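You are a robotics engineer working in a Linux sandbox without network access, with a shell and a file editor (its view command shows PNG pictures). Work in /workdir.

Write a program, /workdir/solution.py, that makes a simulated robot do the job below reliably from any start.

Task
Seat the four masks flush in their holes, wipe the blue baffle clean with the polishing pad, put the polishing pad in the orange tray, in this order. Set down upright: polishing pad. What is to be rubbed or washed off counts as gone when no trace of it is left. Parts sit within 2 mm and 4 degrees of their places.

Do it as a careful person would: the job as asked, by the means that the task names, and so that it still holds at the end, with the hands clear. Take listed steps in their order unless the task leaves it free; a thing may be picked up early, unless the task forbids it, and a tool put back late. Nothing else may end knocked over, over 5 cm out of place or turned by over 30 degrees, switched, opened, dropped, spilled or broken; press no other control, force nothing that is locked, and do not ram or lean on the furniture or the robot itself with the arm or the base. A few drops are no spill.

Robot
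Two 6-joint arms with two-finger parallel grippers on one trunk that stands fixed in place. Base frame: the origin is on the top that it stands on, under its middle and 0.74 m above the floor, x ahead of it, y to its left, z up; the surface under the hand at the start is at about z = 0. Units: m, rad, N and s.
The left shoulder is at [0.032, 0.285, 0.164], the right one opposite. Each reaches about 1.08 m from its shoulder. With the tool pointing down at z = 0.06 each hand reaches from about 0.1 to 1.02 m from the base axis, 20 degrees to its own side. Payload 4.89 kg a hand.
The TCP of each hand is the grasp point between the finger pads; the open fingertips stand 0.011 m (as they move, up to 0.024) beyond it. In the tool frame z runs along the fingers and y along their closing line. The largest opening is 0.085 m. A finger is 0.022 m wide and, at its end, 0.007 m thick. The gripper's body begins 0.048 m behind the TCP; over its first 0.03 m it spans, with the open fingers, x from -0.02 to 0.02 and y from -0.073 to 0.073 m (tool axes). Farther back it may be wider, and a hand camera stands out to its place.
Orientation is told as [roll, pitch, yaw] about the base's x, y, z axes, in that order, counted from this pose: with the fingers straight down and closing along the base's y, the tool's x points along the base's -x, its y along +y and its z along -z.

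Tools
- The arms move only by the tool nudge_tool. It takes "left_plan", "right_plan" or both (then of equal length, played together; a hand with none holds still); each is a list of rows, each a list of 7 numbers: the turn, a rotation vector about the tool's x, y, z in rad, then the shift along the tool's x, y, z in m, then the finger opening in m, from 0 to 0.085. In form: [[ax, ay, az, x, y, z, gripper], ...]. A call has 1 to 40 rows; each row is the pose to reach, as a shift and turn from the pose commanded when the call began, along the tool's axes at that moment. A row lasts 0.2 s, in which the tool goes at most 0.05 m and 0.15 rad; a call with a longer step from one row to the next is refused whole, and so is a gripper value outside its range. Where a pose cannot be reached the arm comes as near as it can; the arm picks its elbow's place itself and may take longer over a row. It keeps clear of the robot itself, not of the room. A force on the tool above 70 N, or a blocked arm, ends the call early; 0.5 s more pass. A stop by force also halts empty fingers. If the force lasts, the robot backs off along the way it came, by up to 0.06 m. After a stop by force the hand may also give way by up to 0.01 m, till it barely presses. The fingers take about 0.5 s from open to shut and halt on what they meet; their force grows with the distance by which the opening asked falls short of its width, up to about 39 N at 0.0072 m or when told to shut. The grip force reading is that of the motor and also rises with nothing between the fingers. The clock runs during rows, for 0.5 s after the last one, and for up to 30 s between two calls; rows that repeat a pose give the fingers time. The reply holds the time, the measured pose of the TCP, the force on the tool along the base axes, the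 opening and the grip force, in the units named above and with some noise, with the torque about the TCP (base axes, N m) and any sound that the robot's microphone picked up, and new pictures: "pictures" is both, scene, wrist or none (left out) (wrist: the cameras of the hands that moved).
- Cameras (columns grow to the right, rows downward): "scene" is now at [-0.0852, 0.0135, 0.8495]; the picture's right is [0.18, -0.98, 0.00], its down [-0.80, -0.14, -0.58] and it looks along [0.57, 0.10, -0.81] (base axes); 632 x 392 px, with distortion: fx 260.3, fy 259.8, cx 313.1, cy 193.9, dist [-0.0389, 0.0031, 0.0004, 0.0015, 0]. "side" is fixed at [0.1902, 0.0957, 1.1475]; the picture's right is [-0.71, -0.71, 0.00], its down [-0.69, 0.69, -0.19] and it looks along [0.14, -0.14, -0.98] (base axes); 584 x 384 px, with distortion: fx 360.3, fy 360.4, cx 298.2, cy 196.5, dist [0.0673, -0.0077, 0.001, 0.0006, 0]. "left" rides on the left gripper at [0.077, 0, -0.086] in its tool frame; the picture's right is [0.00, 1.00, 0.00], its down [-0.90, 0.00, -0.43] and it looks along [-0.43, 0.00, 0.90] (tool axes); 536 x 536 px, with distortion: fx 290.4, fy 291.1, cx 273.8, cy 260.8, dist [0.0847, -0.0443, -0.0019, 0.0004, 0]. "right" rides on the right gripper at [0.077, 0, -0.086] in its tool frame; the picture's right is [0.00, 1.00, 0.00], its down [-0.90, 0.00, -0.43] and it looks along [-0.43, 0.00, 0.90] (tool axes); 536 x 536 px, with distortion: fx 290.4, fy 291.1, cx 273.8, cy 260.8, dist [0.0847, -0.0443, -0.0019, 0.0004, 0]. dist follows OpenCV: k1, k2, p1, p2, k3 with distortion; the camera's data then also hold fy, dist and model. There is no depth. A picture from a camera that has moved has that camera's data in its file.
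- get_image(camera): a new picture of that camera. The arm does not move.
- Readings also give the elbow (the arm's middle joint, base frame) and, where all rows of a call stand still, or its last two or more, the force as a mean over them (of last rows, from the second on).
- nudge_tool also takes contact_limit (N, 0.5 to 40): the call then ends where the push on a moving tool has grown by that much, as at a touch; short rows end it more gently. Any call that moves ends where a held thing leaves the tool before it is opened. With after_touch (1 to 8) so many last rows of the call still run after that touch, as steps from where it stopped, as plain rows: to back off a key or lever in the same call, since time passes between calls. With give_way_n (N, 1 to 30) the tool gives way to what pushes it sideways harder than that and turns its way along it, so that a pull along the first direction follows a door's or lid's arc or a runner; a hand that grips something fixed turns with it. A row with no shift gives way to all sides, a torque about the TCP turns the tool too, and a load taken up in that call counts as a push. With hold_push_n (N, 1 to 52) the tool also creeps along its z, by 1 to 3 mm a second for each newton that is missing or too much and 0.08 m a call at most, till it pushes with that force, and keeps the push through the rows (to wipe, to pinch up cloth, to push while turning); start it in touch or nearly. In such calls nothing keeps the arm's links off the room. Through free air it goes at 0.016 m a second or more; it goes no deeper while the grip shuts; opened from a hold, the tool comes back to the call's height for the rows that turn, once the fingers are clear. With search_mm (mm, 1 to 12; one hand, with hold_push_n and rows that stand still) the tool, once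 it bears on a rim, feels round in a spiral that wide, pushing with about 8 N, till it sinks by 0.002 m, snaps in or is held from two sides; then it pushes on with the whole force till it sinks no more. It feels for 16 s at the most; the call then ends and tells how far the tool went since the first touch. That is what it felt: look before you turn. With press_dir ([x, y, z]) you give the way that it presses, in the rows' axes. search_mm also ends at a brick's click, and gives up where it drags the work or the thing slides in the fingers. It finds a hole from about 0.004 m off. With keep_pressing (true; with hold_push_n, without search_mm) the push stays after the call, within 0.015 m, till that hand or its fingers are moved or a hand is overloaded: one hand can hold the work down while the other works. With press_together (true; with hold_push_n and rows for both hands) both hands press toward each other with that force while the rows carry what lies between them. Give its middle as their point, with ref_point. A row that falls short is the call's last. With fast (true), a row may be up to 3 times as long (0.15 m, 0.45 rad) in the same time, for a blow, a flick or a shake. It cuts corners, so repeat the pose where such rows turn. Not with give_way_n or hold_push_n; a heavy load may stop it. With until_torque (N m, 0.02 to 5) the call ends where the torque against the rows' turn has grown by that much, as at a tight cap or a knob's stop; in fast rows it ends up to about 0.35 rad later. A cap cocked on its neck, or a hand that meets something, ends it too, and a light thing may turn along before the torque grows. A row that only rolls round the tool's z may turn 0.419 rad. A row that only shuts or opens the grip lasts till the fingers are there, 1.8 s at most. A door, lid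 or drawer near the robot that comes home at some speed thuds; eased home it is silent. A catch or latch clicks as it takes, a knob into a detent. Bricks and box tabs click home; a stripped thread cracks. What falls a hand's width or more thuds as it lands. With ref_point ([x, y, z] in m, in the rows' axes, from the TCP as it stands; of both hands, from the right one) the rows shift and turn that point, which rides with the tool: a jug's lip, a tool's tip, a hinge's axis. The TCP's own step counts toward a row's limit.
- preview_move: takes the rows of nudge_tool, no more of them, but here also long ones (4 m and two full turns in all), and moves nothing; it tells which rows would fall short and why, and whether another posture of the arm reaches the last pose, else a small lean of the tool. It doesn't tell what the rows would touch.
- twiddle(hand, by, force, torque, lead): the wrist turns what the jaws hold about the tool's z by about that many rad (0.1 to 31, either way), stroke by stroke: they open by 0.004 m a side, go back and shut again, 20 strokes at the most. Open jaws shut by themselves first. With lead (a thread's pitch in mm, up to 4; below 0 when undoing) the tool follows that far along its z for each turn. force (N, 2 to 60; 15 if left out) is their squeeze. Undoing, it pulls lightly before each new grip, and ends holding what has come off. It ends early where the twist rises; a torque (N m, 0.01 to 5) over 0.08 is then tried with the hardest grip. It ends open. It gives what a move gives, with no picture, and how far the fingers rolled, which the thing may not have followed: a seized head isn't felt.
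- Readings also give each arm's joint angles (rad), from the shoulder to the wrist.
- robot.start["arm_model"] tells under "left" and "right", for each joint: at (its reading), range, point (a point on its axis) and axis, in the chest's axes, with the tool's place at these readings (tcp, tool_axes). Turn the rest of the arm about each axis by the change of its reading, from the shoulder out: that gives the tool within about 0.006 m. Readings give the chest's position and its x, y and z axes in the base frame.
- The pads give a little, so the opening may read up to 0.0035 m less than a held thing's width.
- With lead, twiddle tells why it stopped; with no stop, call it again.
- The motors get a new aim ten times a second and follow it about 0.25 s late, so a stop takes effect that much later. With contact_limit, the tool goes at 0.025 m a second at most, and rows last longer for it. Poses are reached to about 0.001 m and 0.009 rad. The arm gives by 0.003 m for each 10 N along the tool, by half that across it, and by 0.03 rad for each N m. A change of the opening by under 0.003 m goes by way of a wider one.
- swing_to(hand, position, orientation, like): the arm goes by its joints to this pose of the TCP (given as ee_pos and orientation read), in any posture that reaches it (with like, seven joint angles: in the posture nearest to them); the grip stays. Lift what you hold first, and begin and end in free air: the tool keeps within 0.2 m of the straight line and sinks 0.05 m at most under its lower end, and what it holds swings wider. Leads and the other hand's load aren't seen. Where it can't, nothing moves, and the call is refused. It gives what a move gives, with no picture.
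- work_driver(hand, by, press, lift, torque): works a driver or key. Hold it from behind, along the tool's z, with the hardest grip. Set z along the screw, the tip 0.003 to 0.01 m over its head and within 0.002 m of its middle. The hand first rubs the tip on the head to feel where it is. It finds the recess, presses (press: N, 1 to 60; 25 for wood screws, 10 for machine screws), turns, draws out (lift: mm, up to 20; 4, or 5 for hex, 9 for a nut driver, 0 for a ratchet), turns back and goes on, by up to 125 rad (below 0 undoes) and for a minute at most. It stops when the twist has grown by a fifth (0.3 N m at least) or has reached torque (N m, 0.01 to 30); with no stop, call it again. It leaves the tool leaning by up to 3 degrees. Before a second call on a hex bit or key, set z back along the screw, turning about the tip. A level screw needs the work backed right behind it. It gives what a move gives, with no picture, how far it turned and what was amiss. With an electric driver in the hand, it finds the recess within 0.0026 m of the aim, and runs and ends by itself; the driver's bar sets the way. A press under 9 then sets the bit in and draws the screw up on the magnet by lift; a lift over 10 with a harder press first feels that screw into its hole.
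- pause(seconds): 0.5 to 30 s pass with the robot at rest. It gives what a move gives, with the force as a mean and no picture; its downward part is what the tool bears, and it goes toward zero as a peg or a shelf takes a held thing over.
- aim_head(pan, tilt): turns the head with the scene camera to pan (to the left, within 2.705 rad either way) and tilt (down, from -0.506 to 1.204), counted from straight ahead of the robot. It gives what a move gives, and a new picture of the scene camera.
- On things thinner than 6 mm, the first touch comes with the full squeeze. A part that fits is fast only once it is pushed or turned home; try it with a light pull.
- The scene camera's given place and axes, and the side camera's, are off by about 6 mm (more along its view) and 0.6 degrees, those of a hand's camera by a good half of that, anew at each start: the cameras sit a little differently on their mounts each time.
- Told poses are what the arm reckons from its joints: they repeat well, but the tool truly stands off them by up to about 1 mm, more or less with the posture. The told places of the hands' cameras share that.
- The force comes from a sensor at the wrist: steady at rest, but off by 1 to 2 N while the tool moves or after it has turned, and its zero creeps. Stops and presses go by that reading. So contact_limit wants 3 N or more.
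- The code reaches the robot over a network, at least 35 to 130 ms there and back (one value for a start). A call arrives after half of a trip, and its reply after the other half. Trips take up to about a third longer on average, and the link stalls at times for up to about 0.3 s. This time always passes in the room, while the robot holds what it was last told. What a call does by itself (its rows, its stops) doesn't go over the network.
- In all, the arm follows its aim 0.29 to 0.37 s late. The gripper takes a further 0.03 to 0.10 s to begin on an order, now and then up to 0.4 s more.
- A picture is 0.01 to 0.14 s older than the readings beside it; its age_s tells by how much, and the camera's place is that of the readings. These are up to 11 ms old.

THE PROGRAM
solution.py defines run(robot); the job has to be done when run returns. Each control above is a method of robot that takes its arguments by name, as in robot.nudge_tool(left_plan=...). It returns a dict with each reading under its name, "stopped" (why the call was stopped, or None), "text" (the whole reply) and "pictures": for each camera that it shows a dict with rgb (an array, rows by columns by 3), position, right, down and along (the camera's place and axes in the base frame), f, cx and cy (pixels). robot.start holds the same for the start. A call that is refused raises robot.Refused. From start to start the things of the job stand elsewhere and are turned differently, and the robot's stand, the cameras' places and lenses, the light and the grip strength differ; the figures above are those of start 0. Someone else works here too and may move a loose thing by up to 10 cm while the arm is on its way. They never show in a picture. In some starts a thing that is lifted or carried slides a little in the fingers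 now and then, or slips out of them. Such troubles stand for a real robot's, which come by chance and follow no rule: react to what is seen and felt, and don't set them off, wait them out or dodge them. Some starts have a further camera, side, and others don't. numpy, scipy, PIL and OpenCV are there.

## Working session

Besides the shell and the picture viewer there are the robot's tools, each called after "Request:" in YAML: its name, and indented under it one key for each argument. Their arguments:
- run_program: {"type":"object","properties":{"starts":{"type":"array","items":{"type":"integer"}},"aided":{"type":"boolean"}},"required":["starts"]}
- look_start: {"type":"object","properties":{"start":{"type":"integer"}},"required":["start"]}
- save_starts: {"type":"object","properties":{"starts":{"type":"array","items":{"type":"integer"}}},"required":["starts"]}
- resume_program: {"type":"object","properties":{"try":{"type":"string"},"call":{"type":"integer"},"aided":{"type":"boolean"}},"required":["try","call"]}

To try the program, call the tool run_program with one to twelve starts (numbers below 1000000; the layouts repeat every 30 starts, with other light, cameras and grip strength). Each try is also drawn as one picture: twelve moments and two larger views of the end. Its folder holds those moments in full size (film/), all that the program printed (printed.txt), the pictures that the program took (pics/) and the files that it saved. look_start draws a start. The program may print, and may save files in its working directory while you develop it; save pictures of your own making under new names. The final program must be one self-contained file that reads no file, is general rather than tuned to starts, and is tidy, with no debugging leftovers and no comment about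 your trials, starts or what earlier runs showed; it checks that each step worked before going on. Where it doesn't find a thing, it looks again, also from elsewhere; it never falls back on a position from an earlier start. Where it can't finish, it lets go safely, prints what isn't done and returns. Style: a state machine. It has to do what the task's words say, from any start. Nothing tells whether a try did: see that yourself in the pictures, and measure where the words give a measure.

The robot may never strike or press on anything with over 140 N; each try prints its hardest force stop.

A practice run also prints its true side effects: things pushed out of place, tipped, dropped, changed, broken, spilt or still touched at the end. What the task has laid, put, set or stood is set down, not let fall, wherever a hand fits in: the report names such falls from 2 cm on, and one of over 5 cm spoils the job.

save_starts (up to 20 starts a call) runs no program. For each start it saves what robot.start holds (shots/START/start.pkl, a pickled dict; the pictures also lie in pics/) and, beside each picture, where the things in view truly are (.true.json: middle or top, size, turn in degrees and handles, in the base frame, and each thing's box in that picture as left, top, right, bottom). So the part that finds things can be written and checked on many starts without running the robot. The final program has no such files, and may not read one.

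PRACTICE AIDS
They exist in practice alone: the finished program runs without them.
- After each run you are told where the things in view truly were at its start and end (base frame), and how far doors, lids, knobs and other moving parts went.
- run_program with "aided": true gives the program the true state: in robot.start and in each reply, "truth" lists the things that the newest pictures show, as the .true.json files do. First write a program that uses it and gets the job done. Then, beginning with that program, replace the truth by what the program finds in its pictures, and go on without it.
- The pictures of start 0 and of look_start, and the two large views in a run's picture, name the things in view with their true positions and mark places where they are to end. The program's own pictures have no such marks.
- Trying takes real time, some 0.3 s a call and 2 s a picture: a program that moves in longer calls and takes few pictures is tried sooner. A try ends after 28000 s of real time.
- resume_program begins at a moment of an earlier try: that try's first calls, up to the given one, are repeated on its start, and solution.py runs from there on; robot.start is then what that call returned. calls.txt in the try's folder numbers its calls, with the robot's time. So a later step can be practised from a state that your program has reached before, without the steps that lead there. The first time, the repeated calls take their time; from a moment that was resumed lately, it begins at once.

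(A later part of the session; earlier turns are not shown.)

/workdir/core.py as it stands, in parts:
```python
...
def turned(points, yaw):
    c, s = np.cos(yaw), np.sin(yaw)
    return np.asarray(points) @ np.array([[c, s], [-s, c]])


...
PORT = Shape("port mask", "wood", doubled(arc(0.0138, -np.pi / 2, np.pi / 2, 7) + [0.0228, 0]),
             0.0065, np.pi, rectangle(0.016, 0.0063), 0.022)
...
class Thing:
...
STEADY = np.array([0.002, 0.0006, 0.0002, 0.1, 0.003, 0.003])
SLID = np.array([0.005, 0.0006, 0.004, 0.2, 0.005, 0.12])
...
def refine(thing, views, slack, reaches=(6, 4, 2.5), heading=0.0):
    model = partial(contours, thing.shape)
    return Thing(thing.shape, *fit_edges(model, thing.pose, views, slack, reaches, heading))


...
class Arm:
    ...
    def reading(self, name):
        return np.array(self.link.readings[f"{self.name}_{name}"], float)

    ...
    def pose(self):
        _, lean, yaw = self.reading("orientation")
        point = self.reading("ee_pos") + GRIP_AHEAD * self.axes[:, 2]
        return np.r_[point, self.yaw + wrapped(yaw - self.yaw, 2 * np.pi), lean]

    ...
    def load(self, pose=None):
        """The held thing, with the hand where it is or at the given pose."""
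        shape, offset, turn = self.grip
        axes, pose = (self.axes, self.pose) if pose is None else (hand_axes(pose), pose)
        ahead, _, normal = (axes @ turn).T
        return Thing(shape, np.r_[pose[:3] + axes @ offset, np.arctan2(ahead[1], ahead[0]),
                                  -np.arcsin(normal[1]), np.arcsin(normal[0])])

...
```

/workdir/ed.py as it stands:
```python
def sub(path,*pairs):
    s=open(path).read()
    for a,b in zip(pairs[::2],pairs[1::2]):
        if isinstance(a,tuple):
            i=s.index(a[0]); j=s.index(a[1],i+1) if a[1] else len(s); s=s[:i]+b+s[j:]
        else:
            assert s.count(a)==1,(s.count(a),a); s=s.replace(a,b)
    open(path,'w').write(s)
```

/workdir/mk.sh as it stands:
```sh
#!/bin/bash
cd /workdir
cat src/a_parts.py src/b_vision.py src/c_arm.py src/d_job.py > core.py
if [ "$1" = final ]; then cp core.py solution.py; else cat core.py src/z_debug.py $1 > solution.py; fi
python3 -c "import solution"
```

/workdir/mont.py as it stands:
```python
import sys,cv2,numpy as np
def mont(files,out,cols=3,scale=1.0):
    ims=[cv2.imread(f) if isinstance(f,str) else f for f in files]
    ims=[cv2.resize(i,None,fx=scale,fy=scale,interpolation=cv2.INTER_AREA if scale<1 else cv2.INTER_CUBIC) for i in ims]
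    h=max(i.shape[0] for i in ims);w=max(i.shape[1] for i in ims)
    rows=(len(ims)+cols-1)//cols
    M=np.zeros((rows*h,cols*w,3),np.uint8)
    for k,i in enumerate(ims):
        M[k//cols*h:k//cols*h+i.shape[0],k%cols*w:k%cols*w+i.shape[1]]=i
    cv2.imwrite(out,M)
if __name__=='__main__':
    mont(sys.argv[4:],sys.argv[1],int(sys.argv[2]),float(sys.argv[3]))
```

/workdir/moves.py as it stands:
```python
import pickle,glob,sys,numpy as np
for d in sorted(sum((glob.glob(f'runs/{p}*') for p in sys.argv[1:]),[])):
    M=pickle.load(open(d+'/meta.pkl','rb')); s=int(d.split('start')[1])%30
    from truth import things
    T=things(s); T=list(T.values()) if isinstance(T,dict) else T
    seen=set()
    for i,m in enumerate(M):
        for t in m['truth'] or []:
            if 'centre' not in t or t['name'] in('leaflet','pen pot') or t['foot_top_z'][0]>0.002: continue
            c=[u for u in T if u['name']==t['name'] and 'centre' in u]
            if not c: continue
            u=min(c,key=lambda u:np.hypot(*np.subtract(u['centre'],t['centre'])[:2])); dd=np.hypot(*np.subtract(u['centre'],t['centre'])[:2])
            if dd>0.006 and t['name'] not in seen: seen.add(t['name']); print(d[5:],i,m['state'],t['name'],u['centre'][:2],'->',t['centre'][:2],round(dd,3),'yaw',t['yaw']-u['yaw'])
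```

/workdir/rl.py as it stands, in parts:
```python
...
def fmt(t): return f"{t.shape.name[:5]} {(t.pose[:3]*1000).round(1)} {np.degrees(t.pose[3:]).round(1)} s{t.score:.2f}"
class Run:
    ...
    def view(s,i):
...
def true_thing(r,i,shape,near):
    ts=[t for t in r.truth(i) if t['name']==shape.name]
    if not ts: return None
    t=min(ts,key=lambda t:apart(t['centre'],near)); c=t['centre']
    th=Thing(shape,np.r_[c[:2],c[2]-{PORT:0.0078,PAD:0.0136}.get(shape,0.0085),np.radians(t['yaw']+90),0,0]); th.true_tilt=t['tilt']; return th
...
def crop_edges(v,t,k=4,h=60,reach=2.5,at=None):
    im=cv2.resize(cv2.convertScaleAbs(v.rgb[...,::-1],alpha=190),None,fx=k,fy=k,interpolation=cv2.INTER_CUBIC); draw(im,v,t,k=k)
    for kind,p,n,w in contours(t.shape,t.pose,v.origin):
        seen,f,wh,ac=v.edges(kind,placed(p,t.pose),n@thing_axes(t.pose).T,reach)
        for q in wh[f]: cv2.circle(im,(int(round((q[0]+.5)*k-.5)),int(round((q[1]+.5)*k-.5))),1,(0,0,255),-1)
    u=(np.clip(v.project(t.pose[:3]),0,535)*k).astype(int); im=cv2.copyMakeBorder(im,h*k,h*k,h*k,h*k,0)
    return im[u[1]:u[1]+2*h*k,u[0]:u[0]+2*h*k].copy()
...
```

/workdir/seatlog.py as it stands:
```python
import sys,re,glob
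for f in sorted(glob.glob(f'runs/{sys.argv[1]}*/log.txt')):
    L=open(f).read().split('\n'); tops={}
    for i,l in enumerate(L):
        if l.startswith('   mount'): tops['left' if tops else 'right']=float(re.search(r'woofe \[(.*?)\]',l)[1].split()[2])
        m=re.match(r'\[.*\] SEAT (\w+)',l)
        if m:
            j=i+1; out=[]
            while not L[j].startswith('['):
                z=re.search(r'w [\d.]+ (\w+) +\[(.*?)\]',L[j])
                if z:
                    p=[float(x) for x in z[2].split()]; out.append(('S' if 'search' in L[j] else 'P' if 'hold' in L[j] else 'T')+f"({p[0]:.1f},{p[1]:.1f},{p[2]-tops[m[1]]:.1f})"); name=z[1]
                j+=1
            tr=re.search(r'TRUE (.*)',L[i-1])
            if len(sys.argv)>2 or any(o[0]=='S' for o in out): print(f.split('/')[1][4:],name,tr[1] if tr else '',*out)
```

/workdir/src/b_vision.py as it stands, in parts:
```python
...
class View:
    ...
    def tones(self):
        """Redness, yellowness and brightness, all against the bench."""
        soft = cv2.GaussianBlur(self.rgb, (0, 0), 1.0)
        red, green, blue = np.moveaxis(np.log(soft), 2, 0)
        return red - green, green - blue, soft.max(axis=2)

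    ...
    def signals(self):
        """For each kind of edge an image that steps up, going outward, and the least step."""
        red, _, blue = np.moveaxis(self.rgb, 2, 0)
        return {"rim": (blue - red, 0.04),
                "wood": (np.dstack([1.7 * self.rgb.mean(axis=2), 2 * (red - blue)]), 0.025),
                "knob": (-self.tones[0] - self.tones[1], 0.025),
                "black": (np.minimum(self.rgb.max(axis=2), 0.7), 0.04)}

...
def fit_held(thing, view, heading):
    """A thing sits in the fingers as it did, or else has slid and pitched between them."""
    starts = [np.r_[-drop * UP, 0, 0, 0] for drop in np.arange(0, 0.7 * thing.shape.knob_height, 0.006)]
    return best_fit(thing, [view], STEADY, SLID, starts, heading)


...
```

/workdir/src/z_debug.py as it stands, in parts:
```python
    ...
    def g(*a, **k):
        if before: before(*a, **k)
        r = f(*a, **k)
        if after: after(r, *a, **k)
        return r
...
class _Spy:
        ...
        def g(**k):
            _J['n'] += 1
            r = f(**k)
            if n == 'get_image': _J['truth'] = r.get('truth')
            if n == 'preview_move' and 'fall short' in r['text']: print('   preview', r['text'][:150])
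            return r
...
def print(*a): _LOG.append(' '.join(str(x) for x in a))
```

Request:
run_program:
  starts: [15,17,18,19,20,21,22,24,25,27,28,1]
  aided: true

```text
start 15: the program ran to its end; ended at 412 s after 181 calls; force stops 0; side effects: none; picture: runs/011_start15/film.png
truly, at the start (base frame, m): woofer mask middle [0.236, 0.379, 0.014], turned -89.0 degrees; woofer mask middle [0.419, 0.37, 0.014], turned -55.0 degrees; tweeter mask middle [0.23, -0.261, 0.014], turned -67.0 degrees; port mask middle [0.225, -0.347, 0.013], turned -90.0 degrees; polishing pad middle [0.411, -0.253, 0.03], turned -88.0 degrees; blue baffle middle [0.302, 0.035, 0.014], turned -90.0 degrees; orange tray top [0.365, -0.37, 0.004], turned -90.0 degrees; leaflet middle [0.534, 0.058, 0.133], turned -90.0 degrees; orange tray middle [0.365, -0.37, 0.009], turned -90.0 degrees; notebook middle [0.6, -0.435, 0.007], turned -6.0 degrees
truly, at the end (base frame, m): woofer mask middle [0.33, -0.048, 0.031], turned -89.0 degrees; woofer mask middle [0.33, 0.163, 0.031], turned -52.0 degrees; tweeter mask middle [0.33, 0.057, 0.031], turned -90.0 degrees; port mask middle [0.33, -0.14, 0.03], turned -91.0 degrees; polishing pad middle [0.364, -0.369, 0.034], turned -77.0 degrees; blue baffle middle [0.302, 0.035, 0.014], turned -90.0 degrees; orange tray top [0.365, -0.37, 0.004], turned -90.0 degrees; orange tray middle [0.365, -0.37, 0.009], turned -90.0 degrees; pen pot middle [0.61, 0.535, 0.049], turned -90.0 degrees; notebook middle [0.6, -0.435, 0.007], turned -6.0 degrees
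Done: masks seated, baffle clean, pad upright in the tray.

start 17: the program ran to its end; ended at 392 s after 178 calls; force stops 0; side effects: none; picture: runs/011_start17/film.png
truly, at the start (base frame, m): woofer mask middle [0.254, 0.35, 0.014], turned -99.0 degrees; woofer mask middle [0.499, 0.335, 0.014], turned -73.0 degrees; tweeter mask middle [0.24, -0.255, 0.014], turned -55.0 degrees; port mask middle [0.128, -0.224, 0.013], turned -125.0 degrees; polishing pad middle [0.355, -0.264, 0.03], turned -86.0 degrees; blue baffle middle [0.302, 0.035, 0.014], turned -90.0 degrees; orange tray top [0.365, -0.37, 0.004], turned -90.0 degrees; leaflet middle [0.579, -0.046, 0.133], turned -82.0 degrees; orange tray middle [0.365, -0.37, 0.009], turned -90.0 degrees; notebook middle [0.6, -0.435, 0.007], turned -6.0 degrees; pen pot middle [0.61, 0.535, 0.049], turned -90.0 degrees
truly, at the end (base frame, m): woofer mask middle [0.33, -0.049, 0.031], turned -99.0 degrees; woofer mask middle [0.331, 0.162, 0.031], turned -72.0 degrees; tweeter mask middle [0.33, 0.057, 0.031], turned -90.0 degrees; port mask middle [0.33, -0.14, 0.03], turned -90.0 degrees; polishing pad middle [0.364, -0.367, 0.034], turned -86.0 degrees; blue baffle middle [0.302, 0.035, 0.014], turned -90.0 degrees; orange tray top [0.365, -0.37, 0.004], turned -90.0 degrees; orange tray middle [0.365, -0.37, 0.009], turned -90.0 degrees; pen pot middle [0.61, 0.535, 0.049], turned -90.0 degrees; notebook middle [0.6, -0.435, 0.007], turned -6.0 degrees
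Done: masks seated, baffle clean, pad upright in the tray.

start 18: the program ran to its end; ended at 397 s after 178 calls; force stops 0; side effects: none; picture: runs/011_start18/film.png
truly, at the start (base frame, m): woofer mask middle [0.204, 0.363, 0.014], turned -70.0 degrees; woofer mask middle [0.394, 0.367, 0.014], turned -114.0 degrees; tweeter mask middle [0.24, -0.255, 0.014], turned -55.0 degrees; port mask middle [0.139, -0.275, 0.013], turned -90.0 degrees; polishing pad middle [0.418, -0.253, 0.03], turned -85.0 degrees; blue baffle middle [0.302, 0.035, 0.014], turned -90.0 degrees; orange tray top [0.365, -0.37, 0.004], turned -90.0 degrees; notebook middle [0.6, -0.435, 0.007], turned -6.0 degrees; orange tray middle [0.365, -0.37, 0.009], turned -90.0 degrees; leaflet middle [0.559, -0.009, 0.133], turned -90.0 degrees
truly, at the end (base frame, m): woofer mask middle [0.331, -0.048, 0.031], turned -70.0 degrees; woofer mask middle [0.33, 0.162, 0.031], turned -110.0 degrees; tweeter mask middle [0.33, 0.057, 0.031], turned -90.0 degrees; port mask middle [0.33, -0.141, 0.03], turned -90.0 degrees; polishing pad middle [0.365, -0.368, 0.034], turned -84.0 degrees; blue baffle middle [0.302, 0.035, 0.014], turned -90.0 degrees; orange tray top [0.365, -0.37, 0.004], turned -90.0 degrees; orange tray middle [0.365, -0.37, 0.009], turned -90.0 degrees; pen pot middle [0.61, 0.535, 0.049], turned -90.0 degrees; notebook middle [0.6, -0.435, 0.007], turned -6.0 degrees
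Done: masks seated, baffle clean, pad upright in the tray.

start 19: the program ran to its end; ended at 431 s after 188 calls; force stops 0; side effects: none; picture: runs/011_start19/film.png
truly, at the start (base frame, m): woofer mask middle [0.234, 0.389, 0.014], turned -124.0 degrees; woofer mask middle [0.455, 0.379, 0.014], turned -78.0 degrees; tweeter mask middle [0.251, -0.255, 0.014], turned -59.0 degrees; port mask middle [0.156, -0.266, 0.013], turned -148.0 degrees; polishing pad middle [0.414, -0.268, 0.03], turned -94.0 degrees; blue baffle middle [0.302, 0.035, 0.014], turned -90.0 degrees; orange tray top [0.365, -0.37, 0.004], turned -90.0 degrees; leaflet middle [0.607, -0.083, 0.133], turned -92.0 degrees; notebook middle [0.6, -0.435, 0.007], turned -6.0 degrees; orange tray middle [0.365, -0.37, 0.009], turned -90.0 degrees
truly, at the end (base frame, m): woofer mask middle [0.33, -0.048, 0.031], turned -124.0 degrees; woofer mask middle [0.331, 0.161, 0.031], turned -77.0 degrees; tweeter mask middle [0.331, 0.057, 0.031], turned -90.0 degrees; port mask middle [0.331, -0.14, 0.03], turned -90.0 degrees; polishing pad middle [0.364, -0.37, 0.034], turned -94.0 degrees; blue baffle middle [0.302, 0.035, 0.014], turned -90.0 degrees; orange tray top [0.365, -0.37, 0.004], turned -90.0 degrees; orange tray middle [0.365, -0.37, 0.009], turned -90.0 degrees; pen pot middle [0.61, 0.535, 0.049], turned -90.0 degrees; notebook middle [0.6, -0.435, 0.007], turned -6.0 degrees
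Done: masks seated, baffle clean, pad upright in the tray.

start 20: the program ran to its end; ended at 399 s after 180 calls; force stops 0; side effects: none; picture: runs/011_start20/film.png
truly, at the start (base frame, m): woofer mask middle [0.189, 0.34, 0.014], turned -88.0 degrees; woofer mask middle [0.376, 0.35, 0.014], turned -91.0 degrees; tweeter mask middle [0.223, -0.271, 0.014], turned -80.0 degrees; port mask middle [0.214, -0.371, 0.013], turned -92.0 degrees; polishing pad middle [0.38, -0.263, 0.03], turned -78.0 degrees; blue baffle middle [0.302, 0.035, 0.014], turned -90.0 degrees; orange tray top [0.365, -0.37, 0.004], turned -90.0 degrees; notebook middle [0.6, -0.435, 0.007], turned -6.0 degrees; leaflet middle [0.593, -0.004, 0.133], turned -96.0 degrees; orange tray middle [0.365, -0.37, 0.009], turned -90.0 degrees; pen pot middle [0.61, 0.535, 0.049], turned -90.0 degrees
truly, at the end (base frame, m): woofer mask middle [0.33, -0.048, 0.031], turned -88.0 degrees; woofer mask middle [0.33, 0.161, 0.031], turned -91.0 degrees; tweeter mask middle [0.331, 0.057, 0.031], turned -89.0 degrees; port mask middle [0.33, -0.14, 0.03], turned -90.0 degrees; polishing pad middle [0.364, -0.368, 0.034], turned -76.0 degrees; blue baffle middle [0.302, 0.035, 0.014], turned -90.0 degrees; orange tray top [0.365, -0.37, 0.004], turned -90.0 degrees; orange tray middle [0.365, -0.37, 0.009], turned -90.0 degrees; pen pot middle [0.61, 0.535, 0.049], turned -90.0 degrees; notebook middle [0.6, -0.435, 0.007], turned -6.0 degrees
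Done: masks seated, baffle clean, pad upright in the tray.

start 21: the program ran to its end; ended at 407 s after 176 calls; force stops 0; side effects: none; picture: runs/011_start21/film.png
truly, at the start (base frame, m): woofer mask middle [0.204, 0.357, 0.014], turned -90.0 degrees; woofer mask middle [0.35, 0.402, 0.014], turned -85.0 degrees; tweeter mask middle [0.186, -0.255, 0.014], turned -65.0 degrees; port mask middle [0.229, -0.376, 0.013], turned -105.0 degrees; polishing pad middle [0.386, -0.251, 0.03], turned -120.0 degrees; blue baffle middle [0.302, 0.035, 0.014], turned -90.0 degrees; orange tray top [0.365, -0.37, 0.004], turned -90.0 degrees; leaflet middle [0.538, 0.041, 0.133], turned -90.0 degrees; notebook middle [0.6, -0.435, 0.007], turned -6.0 degrees; orange tray middle [0.365, -0.37, 0.009], turned -90.0 degrees
truly, at the end (base frame, m): woofer mask middle [0.33, -0.049, 0.031], turned -90.0 degrees; woofer mask middle [0.33, 0.161, 0.031], turned -85.0 degrees; tweeter mask middle [0.33, 0.057, 0.031], turned -90.0 degrees; port mask middle [0.33, -0.141, 0.03], turned -90.0 degrees; polishing pad middle [0.364, -0.37, 0.034], turned -120.0 degrees; blue baffle middle [0.302, 0.035, 0.014], turned -90.0 degrees; orange tray top [0.365, -0.37, 0.004], turned -90.0 degrees; orange tray middle [0.365, -0.37, 0.009], turned -90.0 degrees; pen pot middle [0.61, 0.535, 0.049], turned -90.0 degrees; notebook middle [0.6, -0.435, 0.007], turned -6.0 degrees
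Done: masks seated, baffle clean, pad upright in the tray.

start 22: the program ran to its end; ended at 398 s after 184 calls; force stops 0; side effects: none; picture: runs/011_start22/film.png
truly, at the start (base frame, m): woofer mask middle [0.21, 0.385, 0.014], turned -74.0 degrees; woofer mask middle [0.394, 0.366, 0.014], turned -80.0 degrees; tweeter mask middle [0.231, -0.258, 0.014], turned -53.0 degrees; port mask middle [0.239, -0.359, 0.013], turned -114.0 degrees; polishing pad middle [0.393, -0.253, 0.03], turned -97.0 degrees; blue baffle middle [0.302, 0.035, 0.014], turned -90.0 degrees; orange tray top [0.365, -0.37, 0.004], turned -90.0 degrees; leaflet middle [0.569, 0.046, 0.133], turned -86.0 degrees; notebook middle [0.6, -0.435, 0.007], turned -6.0 degrees; orange tray middle [0.365, -0.37, 0.009], turned -90.0 degrees
truly, at the end (base frame, m): woofer mask middle [0.33, -0.049, 0.031], turned -74.0 degrees; woofer mask middle [0.33, 0.162, 0.031], turned -79.0 degrees; tweeter mask middle [0.33, 0.057, 0.031], turned -90.0 degrees; port mask middle [0.33, -0.141, 0.03], turned -90.0 degrees; polishing pad middle [0.365, -0.369, 0.034], turned -97.0 degrees; blue baffle middle [0.302, 0.035, 0.014], turned -90.0 degrees; orange tray top [0.365, -0.37, 0.004], turned -90.0 degrees; orange tray middle [0.365, -0.37, 0.009], turned -90.0 degrees; pen pot middle [0.61, 0.535, 0.049], turned -90.0 degrees; notebook middle [0.6, -0.435, 0.007], turned -6.0 degrees
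Done: masks seated, baffle clean, pad upright in the tray.

start 24: the program ran to its end; ended at 479 s after 216 calls; force stops 0; side effects: none; picture: runs/011_start24/film.png
truly, at the start (base frame, m): woofer mask middle [0.202, 0.363, 0.014], turned -101.0 degrees; woofer mask middle [0.399, 0.398, 0.014], turned -88.0 degrees; tweeter mask middle [0.24, -0.255, 0.014], turned -55.0 degrees; port mask middle [0.102, -0.246, 0.013], turned -112.0 degrees; polishing pad middle [0.417, -0.247, 0.03], turned -68.0 degrees; blue baffle middle [0.302, 0.035, 0.014], turned -90.0 degrees; orange tray top [0.365, -0.37, 0.004], turned -90.0 degrees; notebook middle [0.6, -0.435, 0.007], turned -6.0 degrees; pen pot middle [0.61, 0.535, 0.049], turned -90.0 degrees; orange tray middle [0.365, -0.37, 0.009], turned -90.0 degrees
truly, at the end (base frame, m): woofer mask middle [0.33, -0.048, 0.031], turned -106.0 degrees; woofer mask middle [0.33, 0.161, 0.031], turned -85.0 degrees; tweeter mask middle [0.33, 0.057, 0.031], turned -90.0 degrees; port mask middle [0.33, -0.14, 0.03], turned -90.0 degrees; polishing pad middle [0.363, -0.368, 0.034], turned -75.0 degrees; blue baffle middle [0.302, 0.035, 0.014], turned -90.0 degrees; orange tray top [0.365, -0.37, 0.004], turned -90.0 degrees; orange tray middle [0.365, -0.37, 0.009], turned -90.0 degrees; pen pot middle [0.61, 0.535, 0.049], turned -90.0 degrees; notebook middle [0.6, -0.435, 0.007], turned -6.0 degrees
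Done: masks seated, baffle clean, pad upright in the tray.

start 25: the program ran to its end; ended at 429 s after 191 calls; force stops 0; side effects: none; picture: runs/011_start25/film.png
truly, at the start (base frame, m): woofer mask middle [0.188, 0.359, 0.014], turned -82.0 degrees; woofer mask middle [0.527, 0.32, 0.014], turned -79.0 degrees; tweeter mask middle [0.197, -0.259, 0.014], turned -61.0 degrees; port mask middle [0.231, -0.378, 0.013], turned -110.0 degrees; polishing pad middle [0.378, -0.253, 0.03], turned -88.0 degrees; blue baffle middle [0.302, 0.035, 0.014], turned -90.0 degrees; orange tray top [0.365, -0.37, 0.004], turned -90.0 degrees; leaflet middle [0.562, 0.02, 0.133], turned -89.0 degrees; notebook middle [0.6, -0.435, 0.007], turned -6.0 degrees; orange tray middle [0.365, -0.37, 0.009], turned -90.0 degrees
truly, at the end (base frame, m): woofer mask middle [0.331, -0.049, 0.031], turned -82.0 degrees; woofer mask middle [0.33, 0.162, 0.031], turned -78.0 degrees; tweeter mask middle [0.33, 0.058, 0.031], turned -90.0 degrees; port mask middle [0.33, -0.141, 0.03], turned -90.0 degrees; polishing pad middle [0.363, -0.37, 0.034], turned -83.0 degrees; blue baffle middle [0.302, 0.035, 0.014], turned -90.0 degrees; orange tray top [0.365, -0.37, 0.004], turned -90.0 degrees; orange tray middle [0.365, -0.37, 0.009], turned -90.0 degrees; pen pot middle [0.61, 0.535, 0.049], turned -90.0 degrees; notebook middle [0.6, -0.435, 0.007], turned -6.0 degrees
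Done: masks seated, baffle clean, pad upright in the tray.

start 27: the program ran to its end; ended at 394 s after 178 calls; force stops 0; side effects: none; picture: runs/011_start27/film.png
truly, at the start (base frame, m): woofer mask middle [0.201, 0.346, 0.014], turned -67.0 degrees; woofer mask middle [0.453, 0.382, 0.014], turned -113.0 degrees; tweeter mask middle [0.213, -0.255, 0.014], turned -52.0 degrees; port mask middle [0.333, -0.254, 0.013], turned -113.0 degrees; polishing pad middle [0.448, -0.229, 0.03], turned -87.0 degrees; blue baffle middle [0.302, 0.035, 0.014], turned -90.0 degrees; orange tray top [0.365, -0.37, 0.004], turned -90.0 degrees; leaflet middle [0.578, 0.037, 0.133], turned -83.0 degrees; orange tray middle [0.365, -0.37, 0.009], turned -90.0 degrees; notebook middle [0.6, -0.435, 0.007], turned -6.0 degrees; pen pot middle [0.61, 0.535, 0.049], turned -90.0 degrees
truly, at the end (base frame, m): woofer mask middle [0.329, -0.048, 0.031], turned -67.0 degrees; woofer mask middle [0.33, 0.162, 0.031], turned -108.0 degrees; tweeter mask middle [0.33, 0.057, 0.031], turned -90.0 degrees; port mask middle [0.33, -0.14, 0.03], turned -91.0 degrees; polishing pad middle [0.369, -0.368, 0.034], turned -88.0 degrees; blue baffle middle [0.302, 0.035, 0.014], turned -90.0 degrees; orange tray top [0.365, -0.37, 0.004], turned -90.0 degrees; orange tray middle [0.365, -0.37, 0.009], turned -90.0 degrees; pen pot middle [0.61, 0.535, 0.049], turned -90.0 degrees; notebook middle [0.6, -0.435, 0.007], turned -6.0 degrees
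Done: masks seated, baffle clean, pad upright in the tray.

start 28: the program ran to its end; ended at 438 s after 191 calls; force stops 0; side effects: none; picture: runs/011_start28/film.png
truly, at the start (base frame, m): woofer mask middle [0.244, 0.363, 0.014], turned -79.0 degrees; woofer mask middle [0.46, 0.38, 0.014], turned -105.0 degrees; tweeter mask middle [0.239, -0.271, 0.014], turned -82.0 degrees; port mask middle [0.206, -0.38, 0.013], turned -113.0 degrees; polishing pad middle [0.382, -0.267, 0.03], turned -86.0 degrees; blue baffle middle [0.302, 0.035, 0.014], turned -90.0 degrees; orange tray top [0.365, -0.37, 0.004], turned -90.0 degrees; notebook middle [0.6, -0.435, 0.007], turned -6.0 degrees; leaflet middle [0.573, -0.085, 0.133], turned -85.0 degrees; orange tray middle [0.365, -0.37, 0.009], turned -90.0 degrees
truly, at the end (base frame, m): woofer mask middle [0.33, -0.049, 0.031], turned -79.0 degrees; woofer mask middle [0.331, 0.162, 0.031], turned -107.0 degrees; tweeter mask middle [0.33, 0.057, 0.031], turned -90.0 degrees; port mask middle [0.331, -0.14, 0.03], turned -90.0 degrees; polishing pad middle [0.365, -0.37, 0.034], turned -85.0 degrees; blue baffle middle [0.302, 0.035, 0.014], turned -90.0 degrees; orange tray top [0.365, -0.37, 0.004], turned -90.0 degrees; orange tray middle [0.365, -0.37, 0.009], turned -90.0 degrees; pen pot middle [0.61, 0.535, 0.049], turned -90.0 degrees; notebook middle [0.6, -0.435, 0.007], turned -6.0 degrees; leaflet middle [0.573, -0.085, 0.133], turned -85.0 degrees
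Done: masks seated, baffle clean, pad upright in the tray.

start 1: the program ran to its end; ended at 473 s after 211 calls; force stops 0; side effects: none; picture: runs/011_start1/film.png
truly, at the start (base frame, m): woofer mask middle [0.211, 0.387, 0.014], turned -95.0 degrees; woofer mask middle [0.462, 0.364, 0.014], turned -83.0 degrees; tweeter mask middle [0.199, -0.26, 0.014], turned -49.0 degrees; port mask middle [0.237, -0.369, 0.013], turned -98.0 degrees; polishing pad middle [0.369, -0.239, 0.03], turned -86.0 degrees; blue baffle middle [0.302, 0.035, 0.014], turned -90.0 degrees; orange tray top [0.365, -0.37, 0.004], turned -90.0 degrees; leaflet middle [0.556, -0.005, 0.133], turned -85.0 degrees; notebook middle [0.6, -0.435, 0.007], turned -6.0 degrees; orange tray middle [0.365, -0.37, 0.009], turned -90.0 degrees
truly, at the end (base frame, m): woofer mask middle [0.331, -0.048, 0.031], turned -94.0 degrees; woofer mask middle [0.33, 0.162, 0.031], turned -82.0 degrees; tweeter mask middle [0.33, 0.057, 0.031], turned -89.0 degrees; port mask middle [0.331, -0.14, 0.03], turned -90.0 degrees; polishing pad middle [0.363, -0.367, 0.034], turned -86.0 degrees; blue baffle middle [0.302, 0.035, 0.014], turned -90.0 degrees; orange tray top [0.365, -0.37, 0.004], turned -90.0 degrees; orange tray middle [0.365, -0.37, 0.009], turned -90.0 degrees; notebook middle [0.6, -0.435, 0.007], turned -6.0 degrees
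Done: masks seated, baffle clean, pad upright in the tray.
```

```bash
cd /workdir; cp -r src src_v011; python3 odd.py 011 | grep -v "CHECK_ALL right  CHECK" ; python3 seatlog.py 011; python3 moves.py 011; python3 odd.py 011 | grep "CHECK_ALL right  CHECK" | grep -o "hi [0-9.]*" | sort | uniq -c | tr -s ' \n' ' '
```

```text
== 011_start1
[120s c51 v18] CHECK_SEAT left  CHECK woofe [329.4 -47. 25.2] [-0.2 1. -1.1] s0.78 d [-0.3 -0.1 2.3] hi 3.8 TRUE [0.33, -0.048, 0.031] yaw -4.0 tilt 0
[120s c51 v18] CHECK_SEAT left the woofer mask does not sit flush
[146s c66 v23] CHECK_GRIP left  held woofe [329.8 -46. 37.6] [ 5.6 0. -0.5] s0.95 d [ 0.8 0.2 -2.9] [-0.2 0.4 0.5] TRUE [0.33, -0.047, 0.045] yaw -4.0 tilt 0
[228s c104 v36] APPROACH right the tweeter mask is not where it was seen; looking again
[286s c127 v43] CHECK_SEAT right  CHECK tweet [330. 57.5 25. ] [0.2 0.9 0.3] s0.75 d [0.1 0.6 1.9] hi 2.5 TRUE [0.33, 0.057, 0.031] yaw 1.0 tilt 0
[332s c149 v50] CHECK_SEAT right  CHECK port [ 330.7 -140.2 23.2] [-0.4 -1. -0.4] s0.70 d [ 1. -0.3 0.2] hi 0.6 TRUE [0.331, -0.14, 0.03] yaw 0.0 tilt 0
== 011_start15
[160s c71 v26] SEAT left the woofer mask bears on the rim; feeling for the hole
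[281s c126 v43] APPROACH right the polishing pad is not where it was seen; looking again
== 011_start17
== 011_start18
[254s c117 v40] ALIGN right  held port [ 329.8 -140.1 39.9] [-0.8 -7. 0. ] s0.77 d [ 0.3 -0.3 -0.6] [-1.1 -6.8 0. ] TRUE [0.33, -0.14, 0.048] yaw -1.0 tilt 0
[256s c120 v42] SEAT right the port mask bears on the rim; feeling for the hole
== 011_start19
== 011_start20
== 011_start21
== 011_start22
== 011_start24
[72s c38 v15] GRIP left grip: the fingers did not shut on the woofer mask
[108s c55 v18] CHECK_GRIP left  held woofe [238.5 405.5 6.1] [ 1.6 -0.5 -0.5] s0.88 d [ 1.3 1.1 -14.5] [ 1.2 -0.5 -1. ] TRUE [0.238, 0.404, 0.014] yaw -16.0 tilt 0
[108s c55 v18] CHECK_GRIP left the woofer mask has slid in the fingers
[186s c91 v29] CARRY left  nudge {'contact_limit': 5.0} w 0.0 woofe [344.4 314.5 40.6] [ 0.6 -0.1 0. ] s1.00 stopped in row 9 (left hand): the held thing left the tool
[186s c91 v29] CARRY left carry: the woofer mask has left the fingers
== 011_start25
[126s c59 v22] APPROACH left the woofer mask is not where it was seen; looking again
== 011_start27
== 011_start28
[132s c62 v23] GRIP left grip: the fingers did not shut on the woofer mask
start15 woofe [0.33, 0.161, 0.04] yaw 35.0 tilt 0 T(331.1,161.8,2.8) S(330.7,163.1,-1.0)
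start18 port [0.331, -0.141, 0.041] yaw 0.0 tilt 7 T(330.7,-139.6,4.7) S(329.4,-140.2,-0.5)
011_start1 36 approach tweeter mask [0.199, -0.26] -> [0.145, -0.25] 0.055 yaw 1.0
011_start15 43 approach polishing pad [0.411, -0.253] -> [0.342, -0.267] 0.07 yaw 9.0
011_start24 15 survey woofer mask [0.202, 0.363] -> [0.236, 0.404] 0.053 yaw 1.0
011_start25 22 approach woofer mask [0.527, 0.32] -> [0.458, 0.374] 0.088 yaw 1.0
011_start28 23 survey woofer mask [0.46, 0.38] -> [0.539, 0.338] 0.089 yaw -2.0
 1 hi 1.4 1 hi 2.0 1 hi 2.1 2 hi 2.2 4 hi 2.3 1 hi 2.4 1 hi 2.5 2 hi 2.7 2 hi 2.8 1 hi 3.1 1 hi 3.3 1 hi 3.6 1 hi 3.7 1 hi 4.1 1 hi 4.2 
```

```bash
cd /workdir && cat > t6.py <<'EOF'
from rl import *
ims=[]
r=Run('011_start1')
for i in (18,19):
    v=r.view(i); h=r.job.arm.holes[r.job.hole]; ims.append(crop_edges(v,h,k=2,h=112))
for d,i in (('011_start18',39),('011_start18',40),('011_start18',41),('010_start14',38)):
    r=Run(d); v=r.view(i); a=r.job.arm; g=a.load(); f=refine(g,[v],STEADY,heading=a.pose[3]); print(d,i,np.degrees(a.pose[3:]),a.reading('width'),fmt(f),fmt(refine(g,[v],SLID,heading=a.pose[3])))
    ims.append(crop_edges(v,f,k=2,h=112))
mont(ims,'v/a.png',3,1)
EOF
python3 t6.py
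```

```text
011_start18 39 [90.2981 24.981 ] 0.0319 port  [ 139.  -274.1   19.2] [ 1.3 -0.1 -0.6] s0.85 port  [ 139.2 -274.3   20.5] [ 0.9  1.3 -0.6] s0.86
011_start18 40 [89.6106 25.0956] 0.0319 port  [ 329.9 -140.1   40.5] [-0.3 -0.2  0. ] s0.56 port  [ 329.8 -140.1   39.9] [-0.8 -7.   0. ] s0.77
011_start18 41 [90.3554 17.8763] 0.0319 port  [ 330.5 -139.9   33. ] [ 0.1  0.2 -0.3] s0.80 port  [ 330.6 -139.9   33.4] [ 0.2  0.7 -0.3] s0.78
010_start14 38 [90.069 25.382] 0.032 port  [ 329.9 -141.7   41.2] [180.2   0.5   0.3] s0.47 port  [ 329.8 -141.8   42.3] [179.7  -4.1   0.3] s0.70
```

View /workdir/v/a.png

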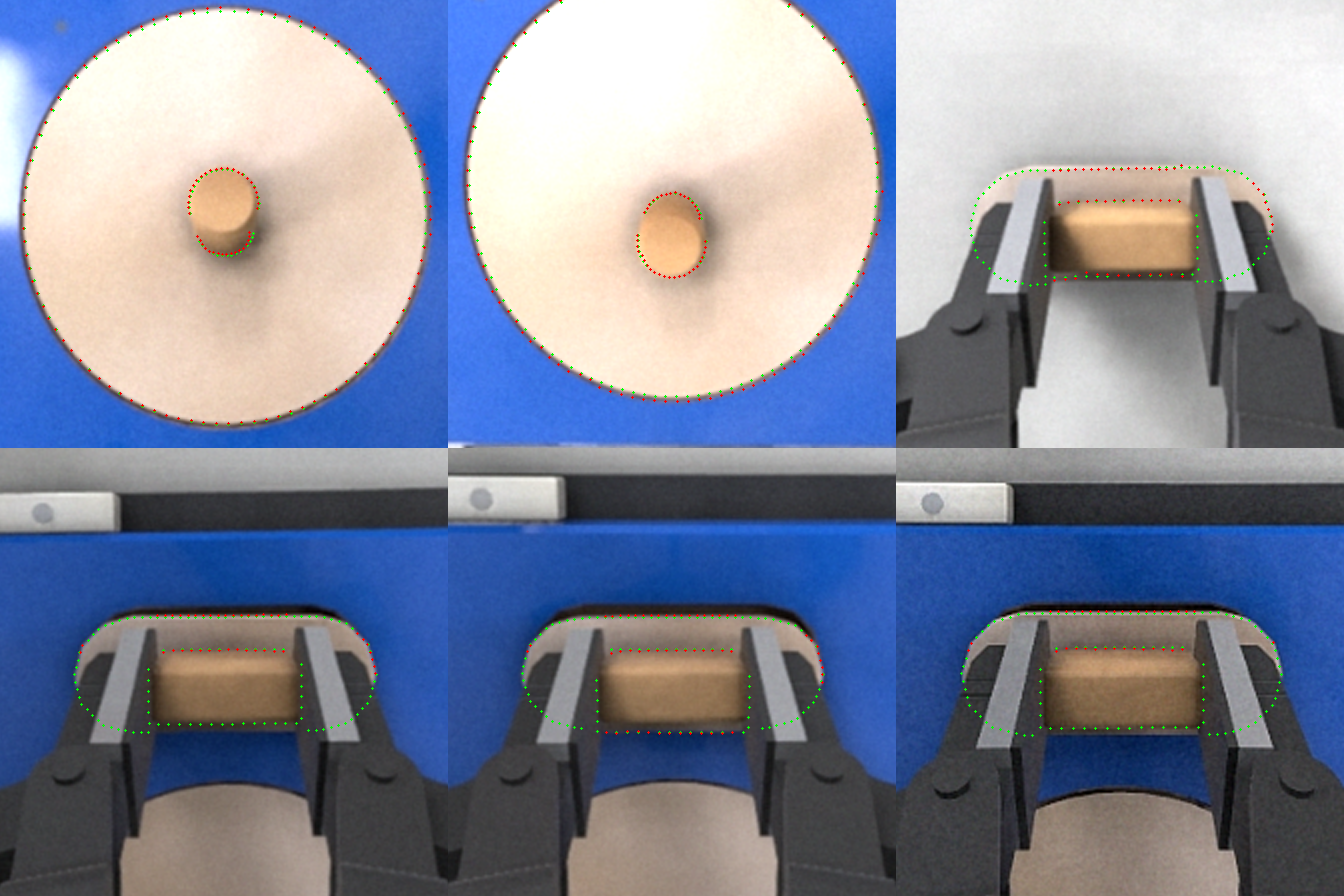

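```bash
cd /workdir && cat > t8.py <<'EOF'
from rl import *
import collections
S=collections.defaultdict(list)
for d in sorted(glob.glob('runs/01[01]*')+glob.glob('runs/009*')):
    r=Run(d)
    for i,m in enumerate(r.meta):
        if m['state'] in('check_grip','carry') or (m['state']=='align' and r.meta[i-1]['state']!='align'):
            v=r.view(i); a=r.job.arm; g=a.load(); t=true_thing(r,i,g.shape,g.pose)
            if t is None or t.true_tilt>1: continue
            t.pose[2]+=m['holes'][0][2]-.0228; t.pose[:2]=g.pose[:2]
            f=fit_held(t,v,a.pose[3]); s=refine(t,[v],STEADY,heading=a.pose[3]); key=g.shape.name[:5]+('L' if g.shape is PORT and a.reading('width')>.02 else '')
            row=[s.score,f.score>s.score]
            for dz,dp in ((.005,0),(0,.12),(0,-.12),(.013,0)):
                h=Thing(t.shape,s.pose+np.r_[turned([-.016*dp,0],a.pose[3]),dz,0,turned([0,dp],a.pose[3])]); e=fit_held(h,v,a.pose[3])
                row.append(abs(e.pose[2]-s.pose[2])<.0025 and e.tilt<.06)
            S[key].append(row)
            if f.score>s.score and (f.tilt>.04 or abs(f.pose[2]-s.pose[2])>.002) or s.score<.7: print(d[5:],i,key,fmt(s),fmt(f))
for k,a in S.items():
    a=np.array(a,float); print(k,len(a),np.percentile(a[:,0],[0,10,50]).round(2),a[:,1:].mean(0).round(2))
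EOF
python3 t8.py; python3 - <<'EOF'
from ed import sub
sub('/workdir/src/b_vision.py','"knob": (-self.tones[0] - self.tones[1], 0.025),','"knob": (np.minimum(-self.tones[0] - self.tones[1], 0.0), 0.025),')
EOF
./mk.sh; echo; python3 t8.py
```

```text
009_start4 23 woofe woofe [332.2 162.2  38.7] [32.8 -0.   0. ] s0.68 woofe [332.3 162.2  39.7] [32.5  0.5 -0.5] s0.96
009_start5 40 port L port  [ 331.2 -139.1   37.3] [ 2.2  0.  -0. ] s0.66 port  [ 331.2 -139.1   37.3] [ 2.2  0.  -0. ] s0.66
009_start8 16 woofe woofe [327.7 -48.5  38.8] [5.2 0.  0. ] s0.65 woofe [327.8 -48.7  40.3] [ 5.2 -0.7 -0.4] s0.92
009_start9 41 port L port  [ 135.  -240.    20.5] [-37.1   0.   -0. ] s0.79 port  [ 135.6 -239.9   18.4] [-37.2   1.6  -1.2] s0.93
010_start14 38 port L port  [ 329.7 -141.7   42. ] [ 0.1 -0.   0. ] s0.51 port  [ 329.6 -141.7   41.7] [-0.3 -4.5  0. ] s0.78
010_start9 40 port L port  [ 135.  -240.    20.5] [-36.4   0.   -0. ] s0.72 port  [ 135.  -239.4   17.7] [-36.4   1.4  -1. ] s0.91
011_start1 54 polis polis [ 367.7 -237.5   30.5] [ 4.   0.  -0.1] s0.64 polis [ 368.6 -237.5   30.7] [ 3.7 -0.  -2.6] s0.81
011_start18 40 port L port  [ 329.9 -140.    40. ] [-0.4  0.  -0. ] s0.58 port  [ 329.8 -140.1   39.9] [-0.8 -7.   0. ] s0.77
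011_start24 18 woofe woofe [238.3 405.4   5. ] [-15.3  -0.   -0. ] s0.68 woofe [238.4 405.5   6.1] [-14.9  -0.3  -0.7] s0.89
011_start25 16 woofe woofe [329.8 -46.4  41.1] [ 7.5  0.  -0. ] s0.66 woofe [330.1 -46.6  42.3] [ 7.2 -0.3 -0.2] s0.89
woofe 106 [0.65 0.76 0.86] [0.4  1.   0.96 1.   1.  ]
tweet 45 [0.77 0.84 0.91] [0.13 1.   1.   1.   1.  ]
port  36 [0.74 0.8  0.89] [0.19 0.97 0.78 0.94 0.97]
port L 18 [0.51 0.64 0.78] [0.5  0.67 0.39 0.5  0.56]
polis 15 [0.64 0.71 0.81] [0.33 0.93 0.8  0.2  0.27]

009_start4 23 woofe woofe [332.2 162.2  38.7] [32.8 -0.   0. ] s0.68 woofe [332.3 162.2  39.7] [32.5  0.5 -0.5] s0.96
009_start5 40 port L port  [ 331.2 -139.    37.3] [ 2.3  0.  -0. ] s0.66 port  [ 331.2 -139.    37.3] [ 2.3  0.  -0. ] s0.66
009_start8 16 woofe woofe [327.7 -48.5  38.8] [5.2 0.  0. ] s0.65 woofe [327.8 -48.7  40.3] [ 5.2 -0.7 -0.4] s0.92
009_start9 41 port L port  [ 135.  -240.    20.5] [-37.1   0.   -0. ] s0.79 port  [ 135.6 -239.9   18.4] [-37.2   1.6  -1.2] s0.93
010_start9 40 port L port  [ 135.  -240.    20.5] [-36.4   0.   -0. ] s0.72 port  [ 135.  -239.4   17.7] [-36.4   1.4  -1. ] s0.91
011_start1 54 polis polis [ 367.7 -237.5   30.5] [ 4.   0.  -0.1] s0.64 polis [ 368.6 -237.5   30.7] [ 3.7 -0.  -2.6] s0.81
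011_start24 18 woofe woofe [238.3 405.4   5. ] [-15.3  -0.   -0. ] s0.68 woofe [238.4 405.5   6.1] [-14.9  -0.3  -0.7] s0.89
011_start25 16 woofe woofe [329.8 -46.4  41.1] [ 7.5  0.  -0. ] s0.66 woofe [330.1 -46.6  42.3] [ 7.2 -0.3 -0.2] s0.89
woofe 106 [0.65 0.76 0.86] [0.4  1.   0.96 1.   1.  ]
tweet 45 [0.77 0.84 0.91] [0.13 1.   1.   1.   1.  ]
port  36 [0.74 0.8  0.89] [0.19 0.97 0.78 0.94 0.97]
port L 18 [0.66 0.72 0.78] [0.44 0.78 0.5  0.5  0.78]
polis 15 [0.64 0.71 0.81] [0.33 0.93 0.8  0.2  0.27]
```

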